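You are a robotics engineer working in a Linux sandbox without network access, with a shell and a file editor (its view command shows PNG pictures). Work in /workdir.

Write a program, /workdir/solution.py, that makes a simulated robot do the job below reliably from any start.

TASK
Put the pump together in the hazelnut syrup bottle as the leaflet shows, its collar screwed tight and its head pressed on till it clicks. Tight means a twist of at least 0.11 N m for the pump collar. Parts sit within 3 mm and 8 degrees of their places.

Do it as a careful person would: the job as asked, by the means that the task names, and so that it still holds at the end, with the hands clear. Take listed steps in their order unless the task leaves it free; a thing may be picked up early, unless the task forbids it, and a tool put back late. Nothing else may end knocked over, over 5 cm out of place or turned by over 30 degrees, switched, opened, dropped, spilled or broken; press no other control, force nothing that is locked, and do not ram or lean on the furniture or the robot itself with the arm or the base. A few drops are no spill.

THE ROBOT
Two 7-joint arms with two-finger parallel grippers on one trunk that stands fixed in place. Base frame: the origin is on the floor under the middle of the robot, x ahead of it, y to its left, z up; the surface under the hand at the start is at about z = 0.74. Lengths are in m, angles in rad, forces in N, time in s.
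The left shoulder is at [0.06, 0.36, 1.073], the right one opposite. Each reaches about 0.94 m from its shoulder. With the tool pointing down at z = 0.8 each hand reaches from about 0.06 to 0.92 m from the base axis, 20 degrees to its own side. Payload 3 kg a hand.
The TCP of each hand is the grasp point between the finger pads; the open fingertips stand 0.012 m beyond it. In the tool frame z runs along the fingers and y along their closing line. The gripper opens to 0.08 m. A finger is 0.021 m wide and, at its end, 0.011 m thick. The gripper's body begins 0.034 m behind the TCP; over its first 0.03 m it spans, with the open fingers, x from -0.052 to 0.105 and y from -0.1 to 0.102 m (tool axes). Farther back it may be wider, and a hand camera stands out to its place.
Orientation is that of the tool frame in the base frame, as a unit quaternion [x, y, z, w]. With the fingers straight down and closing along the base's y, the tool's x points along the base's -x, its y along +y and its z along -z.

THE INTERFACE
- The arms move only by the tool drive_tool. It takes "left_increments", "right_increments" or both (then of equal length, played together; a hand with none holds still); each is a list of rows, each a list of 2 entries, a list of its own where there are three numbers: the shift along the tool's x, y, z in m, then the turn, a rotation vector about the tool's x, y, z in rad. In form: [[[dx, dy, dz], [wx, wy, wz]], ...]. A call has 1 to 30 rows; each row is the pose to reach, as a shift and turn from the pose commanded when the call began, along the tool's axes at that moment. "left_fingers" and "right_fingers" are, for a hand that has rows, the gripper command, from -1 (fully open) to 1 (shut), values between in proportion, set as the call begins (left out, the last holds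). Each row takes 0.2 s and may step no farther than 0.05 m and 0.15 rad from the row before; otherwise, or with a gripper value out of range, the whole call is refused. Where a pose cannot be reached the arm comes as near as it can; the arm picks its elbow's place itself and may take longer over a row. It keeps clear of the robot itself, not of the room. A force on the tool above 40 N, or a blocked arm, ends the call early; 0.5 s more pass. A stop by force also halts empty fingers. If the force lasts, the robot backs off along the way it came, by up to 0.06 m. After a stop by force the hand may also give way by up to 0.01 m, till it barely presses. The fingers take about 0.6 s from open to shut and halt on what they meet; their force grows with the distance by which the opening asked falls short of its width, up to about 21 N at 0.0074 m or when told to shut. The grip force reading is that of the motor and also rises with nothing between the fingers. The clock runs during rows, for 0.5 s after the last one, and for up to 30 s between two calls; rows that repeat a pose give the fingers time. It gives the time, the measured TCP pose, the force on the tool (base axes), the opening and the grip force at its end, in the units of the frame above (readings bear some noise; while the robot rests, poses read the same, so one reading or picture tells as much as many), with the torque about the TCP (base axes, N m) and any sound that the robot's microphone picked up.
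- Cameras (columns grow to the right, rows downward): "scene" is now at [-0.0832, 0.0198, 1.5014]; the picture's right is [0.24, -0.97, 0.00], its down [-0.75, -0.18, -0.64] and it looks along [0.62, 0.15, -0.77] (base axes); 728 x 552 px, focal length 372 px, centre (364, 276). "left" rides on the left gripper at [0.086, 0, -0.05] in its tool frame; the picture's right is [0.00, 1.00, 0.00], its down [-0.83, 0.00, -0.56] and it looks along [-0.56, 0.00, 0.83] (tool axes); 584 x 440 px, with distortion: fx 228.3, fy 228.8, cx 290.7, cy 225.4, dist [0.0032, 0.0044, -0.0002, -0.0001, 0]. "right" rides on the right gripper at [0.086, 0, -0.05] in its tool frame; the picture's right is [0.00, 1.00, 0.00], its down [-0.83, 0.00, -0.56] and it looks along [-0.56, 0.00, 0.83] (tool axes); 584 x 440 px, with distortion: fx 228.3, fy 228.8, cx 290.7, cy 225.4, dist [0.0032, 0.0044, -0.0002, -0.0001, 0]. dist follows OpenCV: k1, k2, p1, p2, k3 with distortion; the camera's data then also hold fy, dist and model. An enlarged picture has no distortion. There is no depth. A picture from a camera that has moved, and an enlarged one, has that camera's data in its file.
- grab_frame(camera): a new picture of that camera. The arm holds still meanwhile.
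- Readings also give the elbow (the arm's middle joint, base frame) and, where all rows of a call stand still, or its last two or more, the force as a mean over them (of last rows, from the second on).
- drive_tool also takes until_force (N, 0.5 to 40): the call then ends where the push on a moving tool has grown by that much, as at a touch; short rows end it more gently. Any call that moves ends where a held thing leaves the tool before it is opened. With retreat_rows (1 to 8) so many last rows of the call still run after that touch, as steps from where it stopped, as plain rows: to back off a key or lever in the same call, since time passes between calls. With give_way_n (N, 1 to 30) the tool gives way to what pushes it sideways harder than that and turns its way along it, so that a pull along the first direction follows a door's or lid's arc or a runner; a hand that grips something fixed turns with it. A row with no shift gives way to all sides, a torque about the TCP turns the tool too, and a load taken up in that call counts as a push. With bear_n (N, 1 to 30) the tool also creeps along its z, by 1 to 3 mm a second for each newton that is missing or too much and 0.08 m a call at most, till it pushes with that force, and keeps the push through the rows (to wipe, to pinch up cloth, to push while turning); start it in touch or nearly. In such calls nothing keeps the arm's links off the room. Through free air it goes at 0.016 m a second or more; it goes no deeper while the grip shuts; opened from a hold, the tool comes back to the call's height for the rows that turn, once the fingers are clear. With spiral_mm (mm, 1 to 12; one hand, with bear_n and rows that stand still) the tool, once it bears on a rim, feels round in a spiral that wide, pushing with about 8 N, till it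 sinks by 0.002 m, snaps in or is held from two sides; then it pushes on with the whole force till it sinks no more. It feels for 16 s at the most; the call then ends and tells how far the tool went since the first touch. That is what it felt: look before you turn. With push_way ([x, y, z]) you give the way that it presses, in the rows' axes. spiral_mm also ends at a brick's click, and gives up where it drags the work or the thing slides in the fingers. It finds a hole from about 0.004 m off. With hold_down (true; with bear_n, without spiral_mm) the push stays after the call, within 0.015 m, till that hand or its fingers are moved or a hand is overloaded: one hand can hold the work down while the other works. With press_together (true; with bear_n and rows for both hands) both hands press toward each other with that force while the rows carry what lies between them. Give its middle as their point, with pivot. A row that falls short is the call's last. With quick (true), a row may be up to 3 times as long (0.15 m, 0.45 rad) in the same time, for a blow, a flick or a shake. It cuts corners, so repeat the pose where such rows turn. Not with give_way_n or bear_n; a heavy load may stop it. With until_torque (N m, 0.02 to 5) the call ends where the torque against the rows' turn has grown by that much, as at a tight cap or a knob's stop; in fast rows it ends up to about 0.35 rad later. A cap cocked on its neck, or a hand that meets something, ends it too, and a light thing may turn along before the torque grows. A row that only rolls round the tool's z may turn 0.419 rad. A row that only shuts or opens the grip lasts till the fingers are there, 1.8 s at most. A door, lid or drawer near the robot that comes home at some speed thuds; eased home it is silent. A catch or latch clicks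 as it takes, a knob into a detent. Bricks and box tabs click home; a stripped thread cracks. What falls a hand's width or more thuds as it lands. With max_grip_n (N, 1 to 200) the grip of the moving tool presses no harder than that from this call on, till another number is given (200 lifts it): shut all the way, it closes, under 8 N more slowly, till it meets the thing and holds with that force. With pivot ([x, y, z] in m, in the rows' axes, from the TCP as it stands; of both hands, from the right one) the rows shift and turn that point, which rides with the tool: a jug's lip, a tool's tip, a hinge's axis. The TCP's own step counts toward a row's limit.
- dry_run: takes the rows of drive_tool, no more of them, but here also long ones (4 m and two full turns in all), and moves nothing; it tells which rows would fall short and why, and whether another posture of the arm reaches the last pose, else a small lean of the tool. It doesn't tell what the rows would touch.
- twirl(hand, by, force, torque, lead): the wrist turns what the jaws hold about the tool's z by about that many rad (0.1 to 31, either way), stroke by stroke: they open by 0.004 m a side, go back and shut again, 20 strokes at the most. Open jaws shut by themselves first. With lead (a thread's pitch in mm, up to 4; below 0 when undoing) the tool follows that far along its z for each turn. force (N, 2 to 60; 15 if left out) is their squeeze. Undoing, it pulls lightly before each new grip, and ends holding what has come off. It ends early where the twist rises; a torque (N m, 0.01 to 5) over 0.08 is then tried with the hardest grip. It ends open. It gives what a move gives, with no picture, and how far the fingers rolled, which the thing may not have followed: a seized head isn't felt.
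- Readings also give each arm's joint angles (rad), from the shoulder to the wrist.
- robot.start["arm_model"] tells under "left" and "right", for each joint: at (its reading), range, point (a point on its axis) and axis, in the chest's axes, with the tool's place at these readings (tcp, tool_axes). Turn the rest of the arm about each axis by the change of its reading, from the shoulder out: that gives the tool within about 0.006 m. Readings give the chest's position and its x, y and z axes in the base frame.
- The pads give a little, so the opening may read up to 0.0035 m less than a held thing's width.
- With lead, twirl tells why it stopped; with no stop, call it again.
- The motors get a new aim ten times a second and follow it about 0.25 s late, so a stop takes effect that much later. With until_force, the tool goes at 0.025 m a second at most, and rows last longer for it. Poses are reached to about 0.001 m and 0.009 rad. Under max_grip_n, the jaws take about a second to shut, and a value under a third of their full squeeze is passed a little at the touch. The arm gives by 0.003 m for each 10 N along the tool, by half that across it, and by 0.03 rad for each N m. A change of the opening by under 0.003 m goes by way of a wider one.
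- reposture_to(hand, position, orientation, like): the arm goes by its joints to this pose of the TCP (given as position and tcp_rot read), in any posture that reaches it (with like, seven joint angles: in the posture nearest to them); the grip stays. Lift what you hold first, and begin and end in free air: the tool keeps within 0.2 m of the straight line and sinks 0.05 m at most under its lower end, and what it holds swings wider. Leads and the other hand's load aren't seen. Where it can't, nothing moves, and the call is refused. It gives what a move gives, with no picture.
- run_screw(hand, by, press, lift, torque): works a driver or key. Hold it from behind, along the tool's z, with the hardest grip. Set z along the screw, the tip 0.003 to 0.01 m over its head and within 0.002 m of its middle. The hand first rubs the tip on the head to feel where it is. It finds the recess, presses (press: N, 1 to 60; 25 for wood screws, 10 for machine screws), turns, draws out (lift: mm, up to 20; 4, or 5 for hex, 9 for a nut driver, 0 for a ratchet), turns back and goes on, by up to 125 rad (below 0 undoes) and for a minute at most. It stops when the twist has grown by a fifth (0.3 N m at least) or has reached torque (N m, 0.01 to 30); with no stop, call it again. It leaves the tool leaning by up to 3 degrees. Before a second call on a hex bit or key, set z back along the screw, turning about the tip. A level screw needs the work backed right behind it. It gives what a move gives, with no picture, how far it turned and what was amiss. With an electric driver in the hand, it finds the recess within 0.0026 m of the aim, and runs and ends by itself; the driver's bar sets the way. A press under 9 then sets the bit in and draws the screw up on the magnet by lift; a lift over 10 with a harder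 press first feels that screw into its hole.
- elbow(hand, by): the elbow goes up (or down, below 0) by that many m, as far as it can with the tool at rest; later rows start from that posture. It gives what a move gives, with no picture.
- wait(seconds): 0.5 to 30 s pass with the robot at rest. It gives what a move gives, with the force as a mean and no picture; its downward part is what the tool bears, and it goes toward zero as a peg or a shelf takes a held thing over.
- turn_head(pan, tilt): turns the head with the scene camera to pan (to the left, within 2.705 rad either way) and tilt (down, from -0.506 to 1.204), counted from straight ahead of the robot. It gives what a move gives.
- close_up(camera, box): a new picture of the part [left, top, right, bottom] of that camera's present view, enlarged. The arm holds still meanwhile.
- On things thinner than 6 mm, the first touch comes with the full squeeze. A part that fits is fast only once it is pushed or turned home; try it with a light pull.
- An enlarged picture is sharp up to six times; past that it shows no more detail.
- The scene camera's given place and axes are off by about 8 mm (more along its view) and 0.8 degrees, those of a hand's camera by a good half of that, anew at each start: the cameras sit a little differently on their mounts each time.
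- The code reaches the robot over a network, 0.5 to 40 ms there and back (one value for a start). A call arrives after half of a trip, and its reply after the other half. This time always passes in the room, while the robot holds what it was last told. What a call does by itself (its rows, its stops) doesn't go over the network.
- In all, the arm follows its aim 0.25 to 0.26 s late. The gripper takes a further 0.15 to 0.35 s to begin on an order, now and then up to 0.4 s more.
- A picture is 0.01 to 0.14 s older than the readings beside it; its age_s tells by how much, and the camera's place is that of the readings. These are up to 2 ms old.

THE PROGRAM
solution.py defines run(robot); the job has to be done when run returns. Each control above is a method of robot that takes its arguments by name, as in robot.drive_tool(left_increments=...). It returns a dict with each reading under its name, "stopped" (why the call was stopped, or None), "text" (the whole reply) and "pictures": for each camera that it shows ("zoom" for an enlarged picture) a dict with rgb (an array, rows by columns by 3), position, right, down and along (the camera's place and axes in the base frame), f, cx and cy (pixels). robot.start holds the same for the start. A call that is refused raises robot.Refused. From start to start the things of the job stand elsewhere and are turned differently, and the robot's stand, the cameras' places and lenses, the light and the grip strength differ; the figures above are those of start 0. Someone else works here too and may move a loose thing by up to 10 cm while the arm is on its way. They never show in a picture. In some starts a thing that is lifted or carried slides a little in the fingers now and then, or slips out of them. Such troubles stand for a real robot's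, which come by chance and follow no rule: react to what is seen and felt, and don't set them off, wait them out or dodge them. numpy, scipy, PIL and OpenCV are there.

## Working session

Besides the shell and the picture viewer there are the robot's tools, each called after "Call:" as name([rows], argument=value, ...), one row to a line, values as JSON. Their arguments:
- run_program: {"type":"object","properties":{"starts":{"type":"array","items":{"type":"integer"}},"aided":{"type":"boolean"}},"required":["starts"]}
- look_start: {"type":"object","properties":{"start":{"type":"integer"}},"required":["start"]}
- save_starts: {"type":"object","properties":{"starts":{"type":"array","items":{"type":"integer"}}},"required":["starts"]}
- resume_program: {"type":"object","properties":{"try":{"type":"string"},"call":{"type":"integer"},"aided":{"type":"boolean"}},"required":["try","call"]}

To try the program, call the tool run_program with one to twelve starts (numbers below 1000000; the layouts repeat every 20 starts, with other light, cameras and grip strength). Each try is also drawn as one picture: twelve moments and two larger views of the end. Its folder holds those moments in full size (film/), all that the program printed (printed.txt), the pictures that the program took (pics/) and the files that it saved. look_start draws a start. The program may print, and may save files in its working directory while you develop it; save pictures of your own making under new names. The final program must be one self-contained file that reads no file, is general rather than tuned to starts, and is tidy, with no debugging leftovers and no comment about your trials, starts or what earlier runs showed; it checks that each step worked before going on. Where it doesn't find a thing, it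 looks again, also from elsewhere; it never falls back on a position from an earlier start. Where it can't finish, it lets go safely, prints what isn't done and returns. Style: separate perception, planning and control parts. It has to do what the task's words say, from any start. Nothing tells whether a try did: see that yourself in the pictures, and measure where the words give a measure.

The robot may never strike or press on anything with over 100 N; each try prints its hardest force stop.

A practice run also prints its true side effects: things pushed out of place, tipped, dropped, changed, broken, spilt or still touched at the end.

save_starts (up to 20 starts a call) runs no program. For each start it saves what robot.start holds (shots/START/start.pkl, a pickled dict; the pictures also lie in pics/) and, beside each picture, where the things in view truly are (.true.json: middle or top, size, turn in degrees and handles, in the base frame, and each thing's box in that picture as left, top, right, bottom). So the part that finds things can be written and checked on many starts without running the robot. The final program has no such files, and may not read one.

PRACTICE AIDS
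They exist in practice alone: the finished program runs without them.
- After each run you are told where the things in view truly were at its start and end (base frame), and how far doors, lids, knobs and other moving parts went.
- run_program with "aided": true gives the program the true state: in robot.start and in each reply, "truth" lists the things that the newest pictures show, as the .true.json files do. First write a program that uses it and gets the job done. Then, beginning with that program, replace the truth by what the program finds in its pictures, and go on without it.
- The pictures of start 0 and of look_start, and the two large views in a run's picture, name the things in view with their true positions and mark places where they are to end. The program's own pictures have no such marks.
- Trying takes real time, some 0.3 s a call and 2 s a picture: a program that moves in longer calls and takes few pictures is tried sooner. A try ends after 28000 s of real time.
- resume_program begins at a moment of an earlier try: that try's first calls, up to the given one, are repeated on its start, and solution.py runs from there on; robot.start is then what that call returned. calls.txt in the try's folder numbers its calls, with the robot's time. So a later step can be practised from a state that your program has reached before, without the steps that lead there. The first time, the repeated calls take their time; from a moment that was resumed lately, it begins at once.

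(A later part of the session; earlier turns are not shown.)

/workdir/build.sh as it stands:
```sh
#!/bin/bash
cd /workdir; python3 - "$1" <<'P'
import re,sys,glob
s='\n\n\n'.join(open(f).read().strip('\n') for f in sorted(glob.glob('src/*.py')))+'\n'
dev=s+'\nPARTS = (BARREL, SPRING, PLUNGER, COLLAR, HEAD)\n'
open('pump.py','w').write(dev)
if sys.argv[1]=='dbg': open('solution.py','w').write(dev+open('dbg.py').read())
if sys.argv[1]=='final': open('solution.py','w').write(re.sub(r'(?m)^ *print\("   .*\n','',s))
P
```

View /workdir/runs/033_start108/film.png

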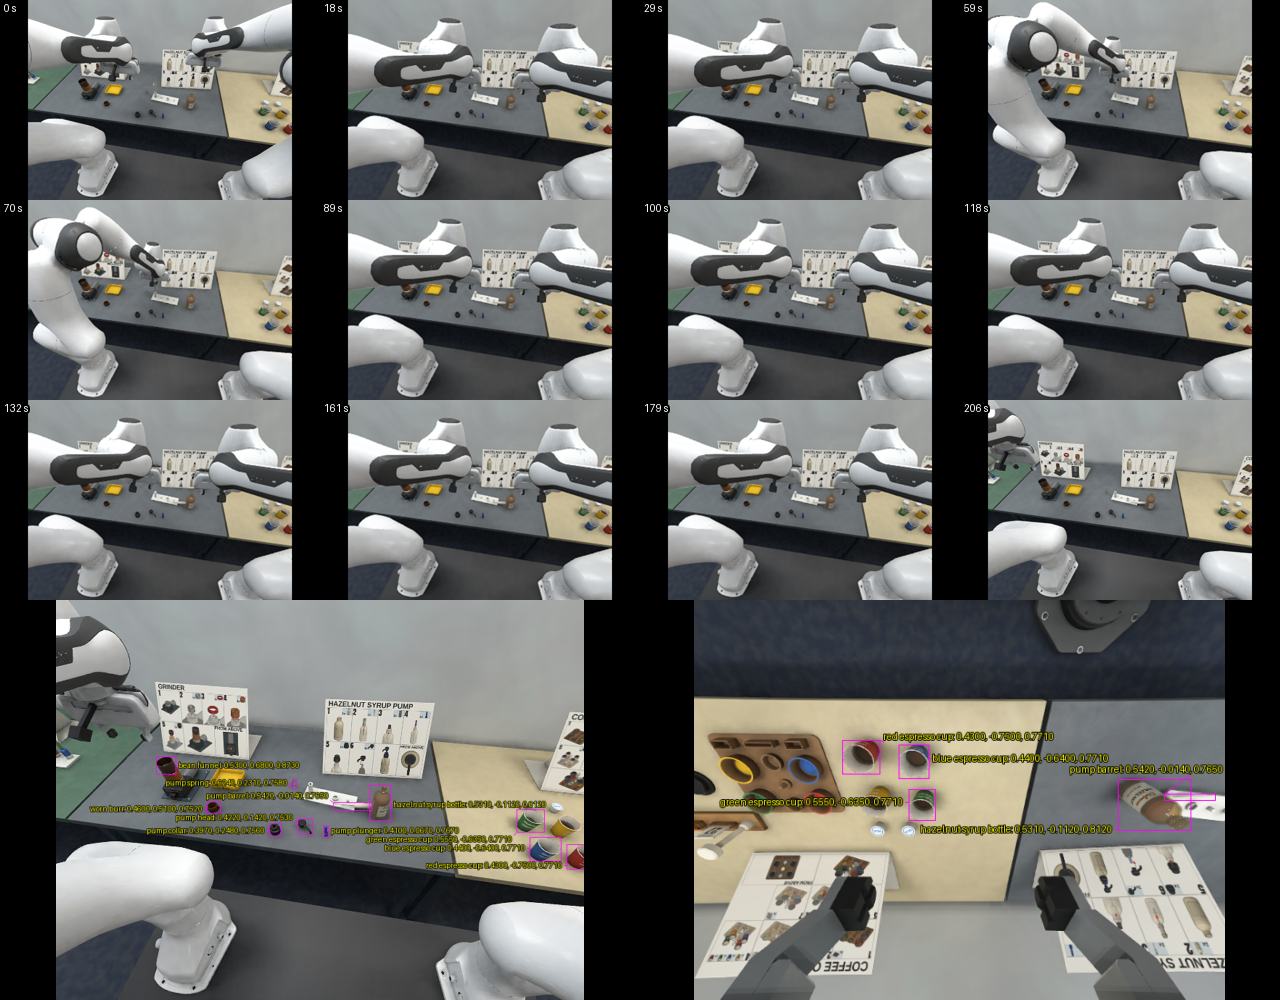

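```bash
cd /workdir; ls runs/033_start108 runs/033_start108/pics | head -120 | tr '\n' ' '; grep -v 'drive_tool$\|close_up$\|grab_frame$' runs/033_start101/calls.txt | head; cat runs/033_start101/printed.txt
```

```text
runs/033_start108: calls.txt film film.png pics printed.txt solution.py  runs/033_start108/pics: 000_left.json 000_left.png 000_right.json 000_right.png 000_scene.json 000_scene.png 006_zoom.json 006_zoom.png 007_zoom.json 007_zoom.png 010_zoom.json 010_zoom.png 011_zoom.json 011_zoom.png 012_left.json 012_left.png 016_zoom.json 016_zoom.png 017_zoom.json 017_zoom.png 020_zoom.json 020_zoom.png 021_zoom.json 021_zoom.png 022_right.json 022_right.png 026_left.json 026_left.png 027_right.json 027_right.png 028_zoom.json 028_zoom.png 029_zoom.json 029_zoom.png 030_zoom.json 030_zoom.png 031_zoom.json 031_zoom.png 032_zoom.json 032_zoom.png 033_zoom.json 033_zoom.png 034_zoom.json 034_zoom.png 036_zoom.json 036_zoom.png 037_zoom.json 037_zoom.png 039_zoom.json 039_zoom.png 040_zoom.json 040_zoom.png 041_zoom.json 041_zoom.png 042_zoom.json 042_zoom.png 043_zoom.json 043_zoom.png 044_zoom.json 044_zoom.png 045_zoom.json 045_zoom.png 046_zoom.json 046_zoom.png 047_zoom.json 047_zoom.png 048_zoom.json 048_zoom.png 049_zoom.json 049_zoom.png 050_zoom.json 050_zoom.png 051_zoom.json 051_zoom.png 052_zoom.json 052_zoom.png 054_zoom.json 054_zoom.png 058_left.json 058_left.png 062_zoom.json 062_zoom.png 065_zoom.json 065_zoom.png 092_left.json 092_left.png 093_right.json 093_right.png 094_zoom.json 094_zoom.png 095_zoom.json 095_zoom.png 096_zoom.json 096_zoom.png 097_zoom.json 097_zoom.png 098_zoom.json 098_zoom.png 099_zoom.json 099_zoom.png 100_zoom.json 100_zoom.png 102_zoom.json 102_zoom.png 103_zoom.json 103_zoom.png 104_zoom.json 104_zoom.png 105_zoom.json 105_zoom.png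 106_zoom.json Done: find the things
Done: put in the barrel
Done: put in the spring
Done: put in the plunger
Could not put on the collar yet: the collar is not where it was
Done: put on the collar
Done: screw the collar tight
Done: find the label
Done: press on the head
Done: line up the spout
The pump is put together.
```

```bash
cd /workdir && ./build.sh dbg && cat mont.py | head -30; cat t32.py; python3 - <<'E'
import cv2,numpy as np
a=[cv2.imread('/workdir/runs/033_start108/pics/%s_zoom.png'%n) for n in ('028','029','094','096')]
a=[cv2.resize(x,(760,572))[::-1,::-1] for x in a]
cv2.imwrite('/workdir/pics/m.png',np.vstack([np.hstack(a[:2]),np.hstack(a[2:])]))
E
```

```text
from PIL import Image
import numpy as np
def mont(ims,path,cols=3,size=(584,440),rot=False):
    rows=(len(ims)+cols-1)//cols
    W=Image.new('RGB',(size[0]*cols,size[1]*rows))
    for i,im in enumerate(ims):
        if isinstance(im,dict): im=im['rgb']
        if isinstance(im,str): im=Image.open(im)
        elif isinstance(im,np.ndarray): im=Image.fromarray(im)
        im=im.convert('RGB').resize(size)
        if rot: im=im.rotate(180)
        W.paste(im,((i%cols)*size[0],(i//cols)*size[1]))
    W.save(path)
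from lay import *
rng=np.random.default_rng(int(sys.argv[1])); N=int(sys.argv[2])
for it in range(N):
    s=int(rng.integers(20,40)); part=PARTS[it%5]; job,spout=setup(s,part); sc=job.scene
    tilt=part.tilts[int(rng.integers(len(part.tilts)))] if part is not BARREL else 86.5
    a,b=sc.poses[part].p,sc.poses[BOTTLE].p
    for _ in range(500):
        p=a+(b-a)*rng.uniform(0,1)+np.r_[rng.normal(0,0.035,2),0]
        pose=resting(part,about_z(rng.uniform(-3.14,3.14))@part.rest(tilt),p,TABLE)
        pts=pose(part.shape.skin); pts[:,2]+=0.0005
        if sc.room(False,part).clearance(with_radius(pts,0))>0.002: break
    else: continue
    sc.poses[part]=pose; t0=time.time()
    d=length((pose(part.shape.middle)-b)[:2])
    try:
        h,g,room=job.planner.grasp(part,job.worker,spout if part is HEAD else None)
        res='makeshift w%.0f'%(g.width*1000) if g.makeshift else 'ok +%.1f'%job.planner._detour(h,part,g.hold,spout)
    except Setback:
        near=sorted((length((q.p-pose(part.shape.middle))[:2]),t.name) for t,q in sc.poses.items() if t is not part and t not in sc.fitted)[:2]
        res='NONE '+str([(round(x,3),n) for x,n in near])+' standgap %.3f'%stand_gap(sc.poses[STAND],pose(part.shape.middle))
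    print(s,part.name,tilt,'d %.3f'%d,res,'%.0fs'%(time.time()-t0),flush=True)
```

View /workdir/pics/m.png

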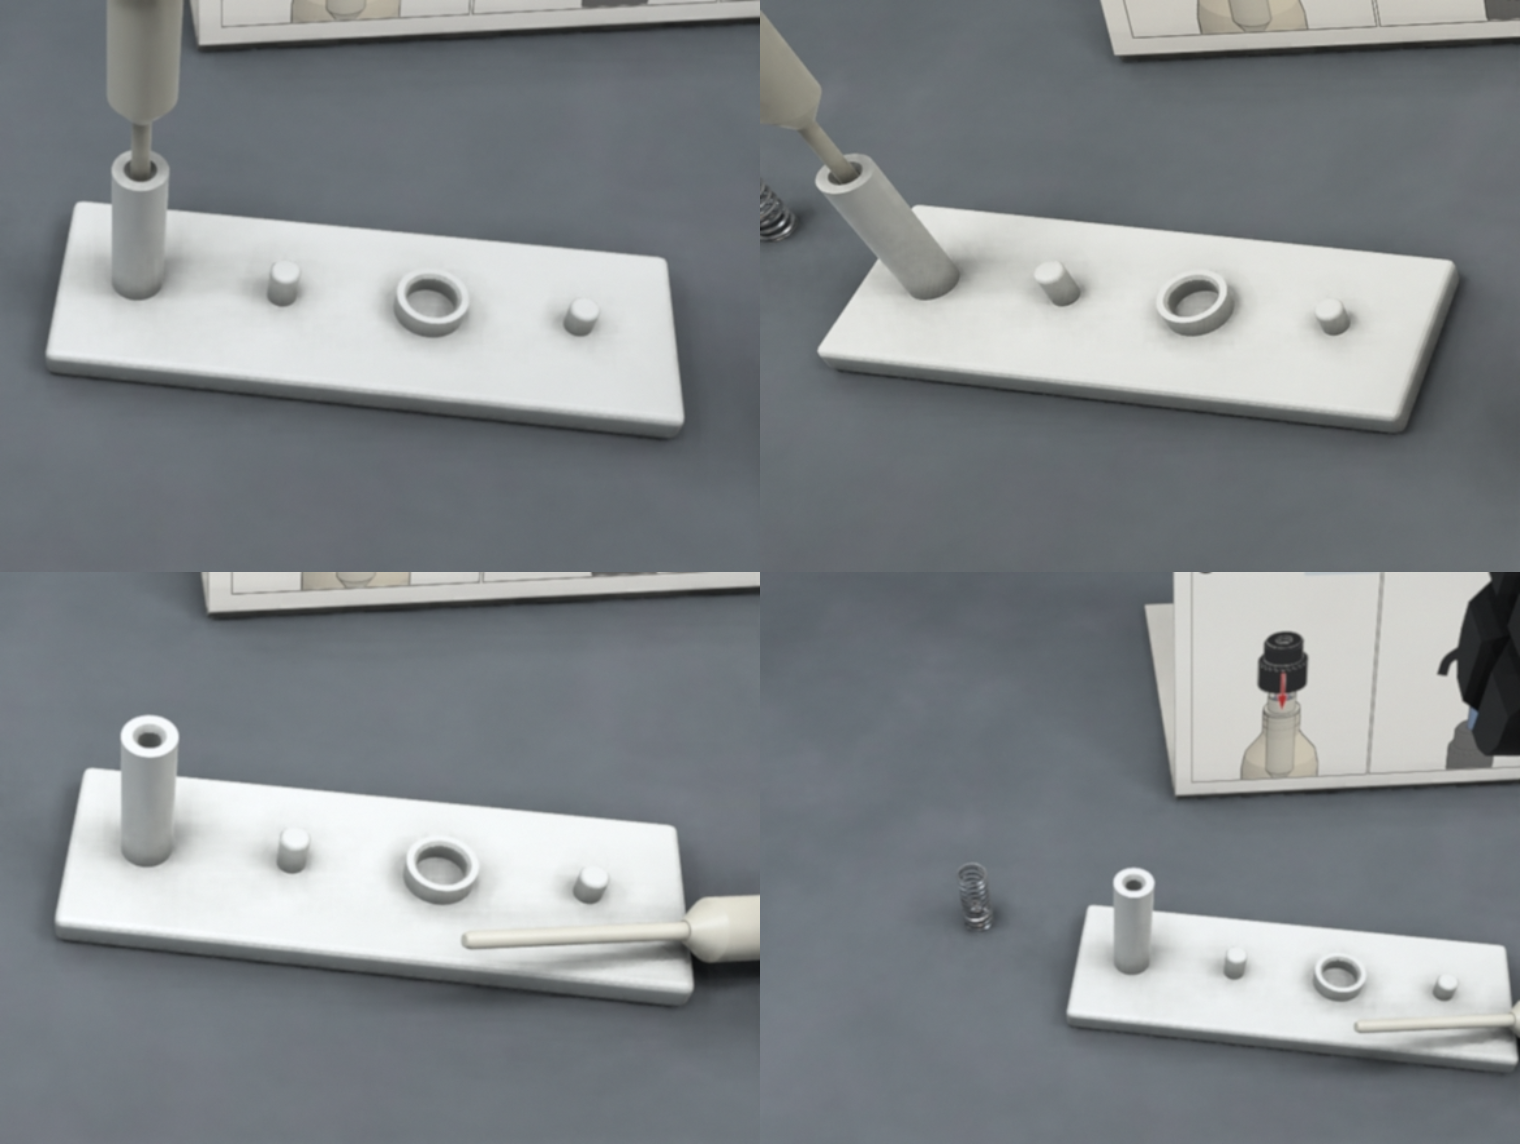

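Call:
run_program(starts=[101], aided=true)

```text
start 101: the program ran to its end; ended at 540 s after 404 calls; force stops 0; side effects: none; picture: runs/034_start101/film.png
truly, at the start (base frame, m): hazelnut syrup bottle middle [0.318, -0.104, 0.812], turned 59.0 degrees; pump barrel middle [0.361, 0.18, 0.825], turned -88.0 degrees; pump spring middle [0.539, 0.111, 0.758], turned 110.0 degrees; pump plunger middle [0.285, 0.172, 0.747], turned 93.0 degrees; pump collar middle [0.487, -0.14, 0.756], turned 113.0 degrees; pump head middle [0.274, -0.042, 0.753], turned 122.0 degrees; pump leaflet middle [0.805, -0.039, 0.873], turned -90.0 degrees; green espresso cup middle [0.455, -0.585, 0.771], turned -110.0 degrees; milk portion middle [0.55, -0.635, 0.753], turned -60.0 degrees; drying stand middle [0.364, 0.102, 0.773], turned -88.0 degrees; blue espresso cup middle [0.34, -0.59, 0.771], turned -85.0 degrees
truly, at the end (base frame, m): hazelnut syrup bottle middle [0.316, -0.105, 0.812], turned 70.0 degrees; pump barrel middle [0.316, -0.105, 0.824], turned -80.0 degrees; pump plunger middle [0.316, -0.105, 0.906], turned 112.0 degrees; pump collar middle [0.316, -0.105, 0.887], turned 125.0 degrees; pump head middle [0.333, -0.113, 0.933], turned 66.0 degrees; bean funnel middle [0.43, 0.73, 0.873], turned -90.0 degrees; blue espresso cup middle [0.34, -0.59, 0.771], turned -85.0 degrees; green espresso cup middle [0.455, -0.585, 0.771], turned -110.0 degrees; worn burr middle [0.36, 0.56, 0.752], turned -70.0 degrees; red espresso cup middle [0.33, -0.7, 0.771], turned -78.0 degrees; yellow espresso cup middle [0.445, -0.695, 0.771], turned -65.0 degrees; scrap tray middle [0.51, 0.56, 0.754], turned -90.0 degrees; milk portion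 middle [0.55, -0.635, 0.753], turned -60.0 degrees
                                                                                                                                                                                                                                                                                                                                                                                                                                                                                                                                                                                                                                                                                                                                                                                                                                                                                                                                                                                                                                                                                                                                                                                                                                                                                                                                                                                                                                                                                                                                                                                                                                                                                                                                                                                                                                                                                                                                                                                                                                                                                                                                                                                                                                                                                                                                                                                                                                            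                                                                                                                                                      .
```

```bash
cd /workdir && python3 - <<'E'
import difflib
def L(p):
    r=[l.split() for l in open(p)]; out=[];t=0
    for x in r: out.append((int(x[0]),x[3],round(float(x[1])-t,1),float(x[1]))); t=float(x[1])
    return out
a,b=L('runs/033_start101/calls.txt'),L('runs/034_start101/calls.txt')
print('033:',' '.join('%d%s%.1f'%(x[0],x[1][0],x[2]) for x in a[240:]))
print('034:',' '.join('%d%s%.1f'%(x[0],x[1][0],x[2]) for x in b[240:]))
E
grep -v 'track\|identify' runs/034_start101/printed.txt | cut -c1-170 | sed -n '20,110p'
```

```text
033: 241d0.8 242c0.0 243c0.2 244d1.5 245c0.0 246c0.2 247d5.2 248d2.7 249c0.0 250d2.9 251d0.7 252d0.7 253d0.7 254d0.8 255d1.6 256d0.7 257d2.1 258d3.9 259d2.1 260d1.1 261d0.8 262d4.9 263d4.3 264c0.0 265d1.1 266d0.7 267d0.8 268d0.7 269d0.7 270d1.8 271d0.7 272d2.2 273d3.8 274d0.8 275d2.1 276d1.1 277d0.7 278d5.0 279d4.7 280c0.0 281d1.1 282d0.7 283d0.9 284d1.6 285d0.7 286d2.1 287d3.9 288d2.1 289d1.0 290d0.7 291d4.9 292d4.3 293c0.1 294d1.0 295d0.7 296d0.7 297d0.8 298d1.0 299d0.8 300d2.1 301d6.5 302d2.3 303d3.3 304d3.0 305d3.3 306d0.8 307d2.2 308d0.9 309d0.7 310d1.7 311c0.1 312c0.2 313d1.4 314d1.1 315d0.7 316d1.0 317c0.0 318d1.9 319c0.0 320d2.9 321c0.0 322d4.1 323c0.0 324d5.1 325c0.0 326d6.5 327g0.0 328d1.3 329d0.8 330c0.0 331d0.9 332d7.3 333c0.0 334d0.9 335d0.7 336d0.8 337d0.7 338d0.7 339d0.7 340d1.6 341d1.1 342d1.1 343d0.8 344d1.7 345d5.1 346d1.3 347d0.7 348d5.0 349d2.3 350c0.1 351d2.5 352d1.1 353d0.8 354d0.7 355d2.3 356d1.6 357d0.7 358d1.2 359d0.7 360d2.5 361d4.4 362d5.5 363d4.9 364d4.2 365c0.0 366c1.0 367c0.2 368d0.9 369d1.3 370d0.7 371d0.7 372d0.8 373d0.7 374d1.3 375d1.7 376d1.3 377d1.4 378d0.9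 379d0.7 380d2.0 381d0.7 382d1.0 383d1.2 384d0.9 385d0.7 386c0.0 387c0.2 388d2.5 389d2.4 390c0.0 391d4.0 392c0.0 393d1.3 394c0.0 395c0.3 396c0.1 397c0.2 398d1.6 399d5.1 400d4.1 401d0.7
034: 241d0.9 242d0.7 243c0.0 244c0.3 245d1.4 246c0.0 247c0.3 248d5.2 249d2.7 250c0.0 251d3.0 252d0.7 253d0.8 254d0.7 255d0.7 256d1.3 257d0.7 258d2.2 259d3.9 260d2.1 261d1.1 262d0.7 263d5.1 264d4.3 265c0.0 266d1.2 267d1.0 268d0.7 269d0.7 270d0.7 271d1.7 272d0.7 273d2.1 274d3.9 275d0.7 276d2.1 277d1.2 278d0.7 279d4.9 280d4.8 281c0.1 282d1.1 283d0.8 284d0.7 285d0.7 286d0.7 287d1.1 288d0.8 289d2.1 290d3.9 291d2.1 292d1.1 293d0.7 294d5.0 295d4.3 296c0.0 297d1.2 298d0.7 299d0.7 300d0.8 301d0.7 302d1.3 303d0.7 304d2.2 305d3.4 306d3.4 307d0.9 308d3.4 309d0.9 310d2.1 311d1.1 312d0.7 313d1.8 314c0.0 315c0.3 316d1.4 317d0.9 318d0.7 319d0.8 320c0.0 321d2.0 322c0.0 323d3.0 324c0.0 325d4.2 326c0.0 327d5.2 328c0.0 329d6.4 330g0.0 331d1.3 332d0.8 333c0.0 334d0.9 335d7.3 336c0.0 337d1.0 338d0.7 339d0.7 340d0.8 341d0.7 342d0.7 343d1.6 344d1.1 345d1.1 346d0.7 347d1.8 348d5.0 349d1.2 350d0.7 351d5.0 352d2.3 353c0.1 354d2.5 355d1.1 356d0.8 357d0.7 358d0.7 359d2.3 360d1.7 361d0.7 362d0.9 363d0.7 364d2.3 365d4.4 366d5.8 367d5.0 368d3.9 369c0.0 370c1.5 371c0.2 372d1.0 373d1.3 374d0.7 375d0.7 376d0.8 377d0.7 378d1.3 379d1.7 380d1.3 381d1.4 382d0.9 383d1.8 384d0.8 385d0.9 386d1.1 387d1.2 388d0.7 389c0.0 390c0.3 391d3.3 392d2.3 393c0.0 394d4.2 395c0.0 396d1.4 397c0.0 398c0.3 399c0.3 400c0.4 401d2.2 402d5.1 403d4.2 404d0.7
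  <state 129>
  [129 t=142 real=325] grasp ['plunger', 'left', '']
     -> right p [272.11 172.   753.58] yaw 3 lean 0 open 26 margin 1
  [149 t=174 real=376] insert ['right']
    [154] hold plunger su 0.95 vi 0.29 moved [ 0.6  -0.09  3.74] pitch 5.1 w 8.9 err [2.3 0.2 1.7] tilt 5.0/4 true [0.313, -0.103, 0.953]
      [163] stopped: stopped in row 8 (right hand): the force on the tool changed by as much as was asked; the 
   short 1.7578274778041747 [ 1.3 -0.6  0.1]
  [167 t=195 real=410] confirm_seat ['plunger']
Done: put in the plunger
  <state 172>
  [172 t=202 real=418] grasp ['collar', 'right', '']
     -> right p [ 485.99 -140.02  772.69] yaw 0 lean 0 open 45 margin 1
Could not put on the collar yet: the collar is not where it was
  <state 180>
  [180 t=215 real=433] recover []
  <state 198>
  [198 t=229 real=460] grasp ['collar', 'right', '']
     -> right p [ 525.33 -223.63  772.81] yaw 0 lean 0 open 45 margin 1
  [218 t=260 real=486] insert ['right']
    [220] hold collar su 0.89 vi 0.71 moved [ 0.12  0.06 -0.63] pitch 0.2 w 27.8 err [ 0.7 -0.2  0.3] tilt 0.3/0 true [0.318, -0.103, 0.979]
      [236] stopped: stopped in row 5 (right hand): the force on the tool changed by as much as was asked; the 
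   short 0.2683806092566021 [ 0.2  0.2 -0.5]
  [239 t=283 real=521] confirm_seat ['collar']
Done: put on the collar
  <state 244>
  [244 t=286 real=526] screw_down []
   turn 4.83994 0.3 4.798262628789313 6.399999999999961 [ 0.5  0.7 16.2] [-0.06 -0.03 -0.02] [ 0.    0.01 -1.  ]
   stroke False 6.799999999999917
   turn 4.85594 0.3 4.801103262644203 4.0000000000000036 [ 0.8  3.  18.6] [-0.11  0.01 -0.05] [ 0.  0. -1.]
   turn 0.31094000000000005 0.3 0.2985208415929861 3.8000000000000256 [ 2.   1.5 20.3] [-0.07 -0.02  0.  ] [ 0.01  0.01 -1.  ]
   stroke False 4.1999999999998705
   turn 4.837940000000001 0.3 4.801111256080456 0.6999999999999229 [-0.7  2.2 15.4] [-0.03  0.01 -0.05] [ 0.01  0.   -1.  ]
   stroke False 1.4999999999999458
      [305] stopped: stopped in row 15 (right hand): the torque grew by the amount asked; the commanded pose is
   turn 4.607669225264988 0.3 3.8382365308764004 -0.09999999999998899 [-0.4  1.   0.2] [0.05 0.   0.04] [ 0. -0. -1.]
      [307] stopped: stopped in row 3 (right hand): the torque grew by the amount asked; the commanded pose is 
   tighten 1.145478272919852 False [ 1.4  0.3 -0.1] [-0.01 -0.03 -0.01]
      [309] stopped: stopped in row 3 (right hand): the torque grew by the amount asked; the commanded pose is 
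   tighten 0.68832127584364 False [1.7 1.1 0.8] [0.07 0.   0.03]
   stroke True -0.500000000000056
Done: screw the collar tight
  [315 t=401 real=688] find_label []
   label None
   label None
   label -21.499999999999986
   label None
   label -20.499999999999947
Done: find the label
  <state 328>
  [328 t=420 real=709] grasp ['head', 'right', '']
     -> right p [289.51 -32.48 770.17] yaw -45 lean 30 open 33 margin 1
  [347 t=447 real=737] hand_over ['right']
    [353] hold head su 0.82 vi 0.84 moved [-0.84 -0.26 -0.1 ] pitch 1.3 w 16.0 err [ 0.6 -0.1  0.2] tilt 88.7/90 true [0.431, 0.008, 1.126] dyaw -91.3
  [365 t=480 real=778] insert ['left']
    [369] hold head su 0.61 vi 0.88 moved [-0.85 -0.18 -0.56] pitch 1.1 w 28.7 err [ 0.2 -0.9  0.7] tilt 1.6/2 true [0.331, -0.113, 0.976] dyaw 2.2
   press 0.005 0.006794739439382913 [0.  0.8 4.5]
   press 0.0035 0.005196936594569879 [0.4 0.1 9.1]
      [381] ['heard: snap']
   press 0.002 0.0018013196670166876 [-0.2 -0.8  8. ]
  [385 t=512 real=828] confirm_seat ['head']
Done: press on the head
  <state 390>
  [390 t=515 real=836] find_label []
   label -19.500000000000007
   label -20.499999999999947
   lined [-0.65 -0.07  0.  ] 3.149414057565374 1.062435422458672
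Done: line up the spout
  [400 t=526 real=855] finish []
The pump is put together.
.                                                                                                                                                                         
```

```bash
cd /workdir && cat > solution.py <<'E'
def run(robot):
    s=robot.start
    print(s['stopped'], s['right_ft_force'], s['right_ft_torque'], s['right_position'])
E
```

```text
(no output)
```

Call:
resume_program(try="033_start101", call=306)

```text
start 101: the program ran to its end; ended at 399 s after 0 calls; force stops 0; side effects: pump collar is still touched; picture: runs/035_start101/film.png
truly, at the start (base frame, m): hazelnut syrup bottle middle [0.318, -0.104, 0.812], turned 59.0 degrees; pump barrel middle [0.361, 0.18, 0.825], turned -88.0 degrees; pump spring middle [0.539, 0.111, 0.758], turned 110.0 degrees; pump plunger middle [0.285, 0.172, 0.747], turned 93.0 degrees; pump collar middle [0.487, -0.14, 0.756], turned 113.0 degrees; pump head middle [0.274, -0.042, 0.753], turned 122.0 degrees; pump leaflet middle [0.805, -0.039, 0.873], turned -90.0 degrees; green espresso cup middle [0.455, -0.585, 0.771], turned -110.0 degrees; milk portion middle [0.55, -0.635, 0.753], turned -60.0 degrees; drying stand middle [0.364, 0.102, 0.773], turned -88.0 degrees; blue espresso cup middle [0.34, -0.59, 0.771], turned -85.0 degrees
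truly, at the end (base frame, m): hazelnut syrup bottle middle [0.315, -0.106, 0.813], turned 61.0 degrees; pump barrel middle [0.315, -0.106, 0.824], turned -89.0 degrees; pump spring middle [0.315, -0.107, 0.861], turned 132.0 degrees; pump plunger middle [0.314, -0.106, 0.906], turned 104.0 degrees; pump collar middle [0.315, -0.106, 0.888], turned 118.0 degrees; pump head middle [0.274, -0.042, 0.753], turned 122.0 degrees; drying stand middle [0.364, 0.102, 0.773], turned -88.0 degrees; bean funnel middle [0.43, 0.73, 0.873], turned -90.0 degrees; worn burr middle [0.36, 0.56, 0.752], turned -70.0 degrees; scrap tray middle [0.51, 0.56, 0.754], turned -90.0 degrees
stopped in row 2 (right hand): the torque grew by the amount asked; the commanded pose is now the measured one [1.6, -0.4, 1.1] [0.05, -0.03, 0.01] [0.3138, -0.1055, 0.9018]
```

Call:
resume_program(try="033_start101", call=304)

```text
start 101: the program ran to its end; ended at 395 s after 0 calls; force stops 0; side effects: pump collar is still touched; picture: runs/036_start101/film.png
truly, at the start (base frame, m): hazelnut syrup bottle middle [0.318, -0.104, 0.812], turned 59.0 degrees; pump barrel middle [0.361, 0.18, 0.825], turned -88.0 degrees; pump spring middle [0.539, 0.111, 0.758], turned 110.0 degrees; pump plunger middle [0.285, 0.172, 0.747], turned 93.0 degrees; pump collar middle [0.487, -0.14, 0.756], turned 113.0 degrees; pump head middle [0.274, -0.042, 0.753], turned 122.0 degrees; pump leaflet middle [0.805, -0.039, 0.873], turned -90.0 degrees; green espresso cup middle [0.455, -0.585, 0.771], turned -110.0 degrees; milk portion middle [0.55, -0.635, 0.753], turned -60.0 degrees; drying stand middle [0.364, 0.102, 0.773], turned -88.0 degrees; blue espresso cup middle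 [0.34, -0.59, 0.771], turned -85.0 degrees
truly, at the end (base frame, m): hazelnut syrup bottle middle [0.314, -0.106, 0.813], turned 61.0 degrees; pump barrel middle [0.314, -0.106, 0.824], turned -89.0 degrees; pump spring middle [0.315, -0.107, 0.861], turned 132.0 degrees; pump plunger middle [0.314, -0.106, 0.906], turned 104.0 degrees; pump collar middle [0.314, -0.106, 0.888], turned 118.0 degrees; pump head middle [0.274, -0.042, 0.753], turned 122.0 degrees; drying stand middle [0.364, 0.102, 0.773], turned -88.0 degrees; bean funnel middle [0.43, 0.73, 0.873], turned -90.0 degrees; worn burr middle [0.36, 0.56, 0.752], turned -70.0 degrees; scrap tray middle [0.51, 0.56, 0.754], turned -90.0 degrees
stopped in row 12 (right hand): the torque grew by the amount asked; the commanded pose is now the measured one [1.4, 0.7, 1.8] [0.03, -0.02, 0.01] [0.3135, -0.106, 0.9018]
```

Call:
resume_program(try="033_start101", call=302)

```text
start 101: the program ran to its end; ended at 387 s after 0 calls; force stops 0; side effects: pump collar is still touched; picture: runs/037_start101/film.png
truly, at the start (base frame, m): hazelnut syrup bottle middle [0.318, -0.104, 0.812], turned 59.0 degrees; pump barrel middle [0.361, 0.18, 0.825], turned -88.0 degrees; pump spring middle [0.539, 0.111, 0.758], turned 110.0 degrees; pump plunger middle [0.285, 0.172, 0.747], turned 93.0 degrees; pump collar middle [0.487, -0.14, 0.756], turned 113.0 degrees; pump head middle [0.274, -0.042, 0.753], turned 122.0 degrees; pump leaflet middle [0.805, -0.039, 0.873], turned -90.0 degrees; green espresso cup middle [0.455, -0.585, 0.771], turned -110.0 degrees; milk portion middle [0.55, -0.635, 0.753], turned -60.0 degrees; drying stand middle [0.364, 0.102, 0.773],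 turned -88.0 degrees; blue espresso cup middle [0.34, -0.59, 0.771], turned -85.0 degrees
truly, at the end (base frame, m): hazelnut syrup bottle middle [0.314, -0.106, 0.813], turned 62.0 degrees; pump barrel middle [0.314, -0.106, 0.824], turned -87.0 degrees; pump spring middle [0.315, -0.106, 0.861], turned 133.0 degrees; pump plunger middle [0.314, -0.105, 0.906], turned 106.0 degrees; pump collar middle [0.314, -0.105, 0.888], turned 132.0 degrees; pump head middle [0.274, -0.042, 0.753], turned 122.0 degrees; drying stand middle [0.364, 0.102, 0.773], turned -88.0 degrees; bean funnel middle [0.43, 0.73, 0.873], turned -90.0 degrees; worn burr middle [0.36, 0.56, 0.752], turned -70.0 degrees; scrap tray middle [0.51, 0.56, 0.754], turned -90.0 degrees
stopped in row 10 (right hand): the torque grew by the amount asked; the commanded pose is now the measured one [0.2, -0.9, 2.1] [-0.04, 0.03, 0.0] [0.3133, -0.1056, 0.902]
```

```bash
cd /workdir && python3 - <<'E'
def L(p):
    r=[l.split() for l in open(p)]; out=[];t=0
    for x in r: out.append((int(x[0]),x[3],round(float(x[1])-t,1),float(x[1]))); t=float(x[1])
    return out
a,b=L('runs/033_start101/calls.txt'),L('runs/034_start101/calls.txt')
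print('033:',' '.join('%d%s%.1f'%(x[0],x[1][0],x[2]) for x in a[38:240]))
print('034:',' '.join('%d%s%.1f'%(x[0],x[1][0],x[2]) for x in b[38:240]))
E
head -22 <(grep -v 'track\|identify' runs/034_start101/printed.txt | cut -c1-150)
```

```text
033: 39c1.0 40c0.2 41c0.1 42c0.1 43d10.5 44d2.2 45g0.0 46d1.3 47d0.7 48c0.1 49d0.9 50d1.0 51c0.0 52d0.9 53d0.7 54d0.8 55d0.7 56d0.7 57d0.7 58d1.6 59d1.3 60d1.3 61d0.7 62d1.8 63d3.4 64c0.1 65c0.5 66d1.0 67d1.3 68d0.7 69d0.7 70d0.7 71d0.8 72d2.3 73d3.3 74d0.9 75d0.8 76d0.7 77d0.7 78d2.1 79d2.0 80d2.2 81d1.1 82d0.7 83d1.2 84d1.1 85d1.2 86d0.7 87c0.0 88c0.1 89d3.9 90g0.0 91d1.3 92d0.7 93c0.1 94d1.3 95d5.4 96c0.0 97d1.4 98d0.7 99d0.7 100d0.8 101d0.7 102d0.7 103d1.6 104d1.1 105d1.1 106d0.7 107d1.8 108d3.6 109c0.1 110c2.6 111c0.2 112d0.9 113d1.3 114d0.8 115d0.7 116d0.7 117d0.7 118d1.6 119d0.9 120d1.9 121d1.1 122d0.7 123d1.0 124d1.1 125d1.1 126d0.7 127d1.2 128c0.0 129d5.3 130d0.7 131d5.1 132d1.1 133g0.0 134d1.5 135d0.7 136c0.1 137d0.9 138d6.1 139c0.0 140d0.9 141d0.7 142d0.8 143d0.8 144d0.7 145d0.7 146d1.6 147d1.1 148d1.6 149d0.7 150d1.7 151d3.7 152c0.0 153c0.2 154d4.3 155c0.1 156c0.1 157c0.1 158d1.1 159d1.3 160d0.7 161d0.7 162d0.7 163d0.8 164d1.7 165d0.7 166d2.1 167d0.9 168d0.8 169d1.1 170d1.9 171d4.0 172d1.1 173d0.8 174c0.0 175c0.1 176d3.2 177g0.1 178d1.2 179d0.7 180c0.1 181d0.8 182d6.7 183c0.0 184d3.2 185d0.8 186d2.3 187d1.1 188d0.8 189d3.6 190d1.1 191d0.7 192g0.0 193g0.1 194c0.0 195c0.9 196c0.1 197c0.2 198c0.3 199c0.1 200c0.3 201c0.2 202d6.4 203d2.2 204g0.0 205d1.3 206d0.7 207c0.0 208d1.0 209d6.5 210c0.0 211d0.8 212d0.7 213d0.8 214d0.7 215d0.7 216d0.7 217d1.6 218d1.1 219d1.6 220d0.8 221d1.7 222d3.1 223c0.1 224c0.2 225c0.2 226d0.9 227d2.3 228d0.7 229d0.7 230d2.2 231d0.9 232d0.7 233d0.7 234d1.6 235d1.4 236d1.1 237d0.8 238d1.5 239d1.1 240d0.9
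034: 39c1.2 40c0.2 41c1.1 42c0.2 43c0.2 44c0.1 45c0.2 46d10.2 47d2.1 48g0.1 49d1.8 50d0.8 51c0.0 52d0.9 53d0.9 54c0.0 55d0.9 56d0.8 57d0.7 58d0.7 59d0.7 60d0.8 61d1.5 62d1.2 63d1.1 64d0.7 65d1.7 66d3.5 67c0.0 68c0.5 69d1.0 70d1.3 71d0.8 72d0.7 73d0.7 74d0.7 75d2.4 76d3.4 77d0.7 78d0.7 79d2.4 80d1.7 81d2.4 82d1.1 83d0.7 84d1.1 85d1.2 86d1.1 87d0.7 88c0.0 89c0.2 90d4.0 91g0.0 92d1.3 93d0.8 94c0.0 95d1.3 96d5.3 97c0.1 98d1.4 99d0.7 100d0.8 101d0.7 102d0.7 103d0.7 104d1.5 105d1.2 106d0.9 107d0.7 108d1.7 109d3.8 110c0.0 111c3.2 112c0.3 113d1.1 114d1.3 115d0.7 116d0.8 117d0.7 118d0.7 119d1.5 120d1.0 121d1.7 122d1.1 123d0.7 124d1.0 125d1.1 126d1.1 127d0.7 128d1.2 129c0.0 130d5.5 131d0.7 132d5.2 133d1.1 134g0.1 135d1.3 136d0.7 137c0.1 138d0.8 139d6.1 140c0.0 141d1.0 142d0.8 143d0.7 144d0.7 145d1.6 146d1.1 147d1.1 148d0.7 149d1.8 150d3.7 151c0.0 152c0.3 153d4.4 154c0.0 155c0.2 156c0.2 157d1.0 158d1.3 159d0.9 160d0.7 161d1.6 162d0.7 163d2.1 164d1.1 165d0.7 166d1.1 167d1.8 168d4.0 169d1.5 170d0.7 171c0.1 172c0.3 173d3.5 174g0.0 175d1.1 176d0.7 177c0.1 178d0.9 179d6.7 180c0.0 181d3.3 182d0.8 183d2.3 184d1.1 185d0.8 186d3.6 187d1.1 188d0.7 189g0.0 190g0.1 191c0.0 192c0.8 193c0.2 194c0.3 195c0.2 196c0.2 197c0.3 198c0.2 199d5.6 200d2.6 201g0.0 202d1.3 203d0.7 204c0.0 205d0.9 206d6.7 207c0.0 208d0.9 209d0.7 210d0.7 211d0.8 212d0.7 213d0.7 214d1.5 215d1.4 216d1.6 217d0.7 218d1.7 219d3.5 220c0.1 221c0.3 222c0.3 223d0.9 224d2.3 225d0.7 226d0.7 227d0.9 228d0.7 229d1.9 230d1.0 231d0.7 232d0.7 233d0.7 234d0.8 235d1.5 236d1.5 237d1.1 238d0.7 239d1.5 240d1.2
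Done: find the things
  <state 45>
  [45 t=18 real=115] grasp ['barrel', 'left', '']
     -> left p [360.52 180.26 902.57] yaw 0 lean 0 open 37 margin 1
  [65 t=66 real=158] insert ['left']
    [67] hold barrel su 0.67 vi 0.82 moved [ 0.58 -0.76  0.49] pitch 0.6 w 19.4 err [-1.2 -0.7 -0.8] tilt 0.7/2 true [0.319, -0.105, 0.989]
      [81] stopped: stopped in row 9 (left hand): the force on the tool changed by as much as was asked; the c
   short 0.41181626042252617 [ 0.9 -0.2  0.1]
  [84 t=92 real=220] confirm_seat ['barrel']
Done: put in the barrel
  <state 89>
  [89 t=95 real=227] grasp ['spring', 'left', '']
     -> left p [538.5  110.9  773.35] yaw 0 lean 0 open 31 margin 1
  [108 t=119 real=270] insert ['left']
    [110] hold spring su 0.62 vi 0.97 moved [ 0.61  0.07 -0.8 ] pitch -0.7 w 14.4 err [ 0.  -0.3  1.2] tilt 0.5/1 true [0.316, -0.103, 0.948]
   short -0.9199672674149451 [ 0.1 -0.8  0.1]
  [124 t=138 real=318] confirm_seat ['spring']
   coils 0.49887535
Done: put in the spring
  <state 129>
  [129 t=142 real=325] grasp ['plunger', 'left', '']
     -> right p [272.11 172.   753.58] yaw 3 lean 0 open 26 margin 1
```

```bash
cd /workdir && cat > solution.py <<'E'
def run(robot):
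    s=robot.start
    print(s['stopped'], s['left_ft_force'], s['left_ft_torque'], s['left_position'], [l for l in s['text'].split('\n') if 'heard' in l])
E
```

```text
(no output)
```

Call:
resume_program(try="033_start101", call=378)

```text
start 101: the program ran to its end; ended at 510 s after 0 calls; force stops 0; side effects: pump plunger is still touched; picture: runs/038_start101/film.png
truly, at the start (base frame, m): hazelnut syrup bottle middle [0.318, -0.104, 0.812], turned 59.0 degrees; pump barrel middle [0.361, 0.18, 0.825], turned -88.0 degrees; pump spring middle [0.539, 0.111, 0.758], turned 110.0 degrees; pump plunger middle [0.285, 0.172, 0.747], turned 93.0 degrees; pump collar middle [0.487, -0.14, 0.756], turned 113.0 degrees; pump head middle [0.274, -0.042, 0.753], turned 122.0 degrees; pump leaflet middle [0.805, -0.039, 0.873], turned -90.0 degrees; green espresso cup middle [0.455, -0.585, 0.771], turned -110.0 degrees; milk portion middle [0.55, -0.635, 0.753], turned -60.0 degrees; drying stand middle [0.364, 0.102, 0.773], turned -88.0 degrees; blue espresso cup middle [0.34, -0.59, 0.771], turned -85.0 degrees
truly, at the end (base frame, m): hazelnut syrup bottle middle [0.315, -0.106, 0.812], turned 61.0 degrees; pump barrel middle [0.315, -0.106, 0.824], turned -89.0 degrees; pump collar middle [0.315, -0.106, 0.887], turned 118.0 degrees; pump head middle [0.44, 0.024, 0.753], turned 58.0 degrees; drying stand middle [0.364, 0.102, 0.773], turned -88.0 degrees; blue espresso cup middle [0.34, -0.59, 0.771], turned -85.0 degrees; red espresso cup middle [0.33, -0.7, 0.771], turned -78.0 degrees; green espresso cup middle [0.455, -0.585, 0.771], turned -110.0 degrees; yellow espresso cup middle [0.445, -0.695, 0.771],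 turned -65.0 degrees
None [0.3, 0.1, 6.3] [0.01, 0.03, 0.0] [0.3179, -0.1066, 0.9451] []
```

```bash
cd /workdir && ./build.sh dbg; cat lay.py; cat lk.py; cat t16.py
```

```text
from pump import *
import pickle,sys,time
np.set_printoptions(precision=3,suppress=True,linewidth=200)
LAY=pickle.load(open('/workdir/data/layouts.pkl','rb')); TH={t.name:t for t in SEARCH_ORDER}
class R: Refused=RuntimeError
def setup(s,upto=None):
    poses,spout,ready,start=LAY[s]; r=R(); r.start=start; job=Job(r); sc=job.scene
    sc.poses={TH[k]:Pose(*p) for k,p in poses.items()}
    for h,j in zip(job.hands,ready): h.ready_joints=j
    for part in PARTS:
        if part is upto or upto is None: break
        sc.poses[part]=Pose(sc.seat_of(part)); sc.fitted.append(part)
    if upto is HEAD: job.spout=spout
    return job,spout
from dev import *
def looks(run):
    out=[]
    with open('/workdir/runs/%s/looks.pkl'%run,'rb') as f:
        while True:
            try: out.append(pickle.load(f))
            except EOFError: return out
def mkview(v):
    w=View.__new__(View); w.rgb=cv2.imdecode(v['rgb'],1); w.whole=None
    for k in ('size','focal','centre','distortion','opening'): setattr(w,k,v[k])
    w.tool=Pose(*v['tool']); w.camera=Pose(*v['camera']); return w
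THINGS={t.name:t for t in SEARCH_ORDER}
from lay import *
def plan_all(job,spout):
    sc=job.scene; out=[]
    for part in PARTS:
        try:
            h,g,room=job.planner.grasp(part,job.worker,spout if part is HEAD else None); job.worker=h
            d=job.planner._detour(h,part,g.hold,spout)
            out.append('%s %s y%4.0f l%3.0f o%2.0f m%.0f c%2.0f%s'%(part.name[:3],h.side[0],g.stance.yaw/DEG,g.stance.lean/DEG,(g.opening-g.width)*1000,g.margin*1000,room.hand_clearance(g.stance,g.opening)*1000,' +%.1f'%d if d else ''))
        except Setback as e: out.append('NONE '+part.name)
        sc.poses[part]=Pose(sc.seat_of(part)); sc.fitted.append(part)
    return out
if __name__=='__main__':
    for s in range(20+int(sys.argv[1]),40,2):
        t0=time.time(); print(s,' | '.join(plan_all(*setup(s))),'%.0fs'%(time.time()-t0),flush=True)
```

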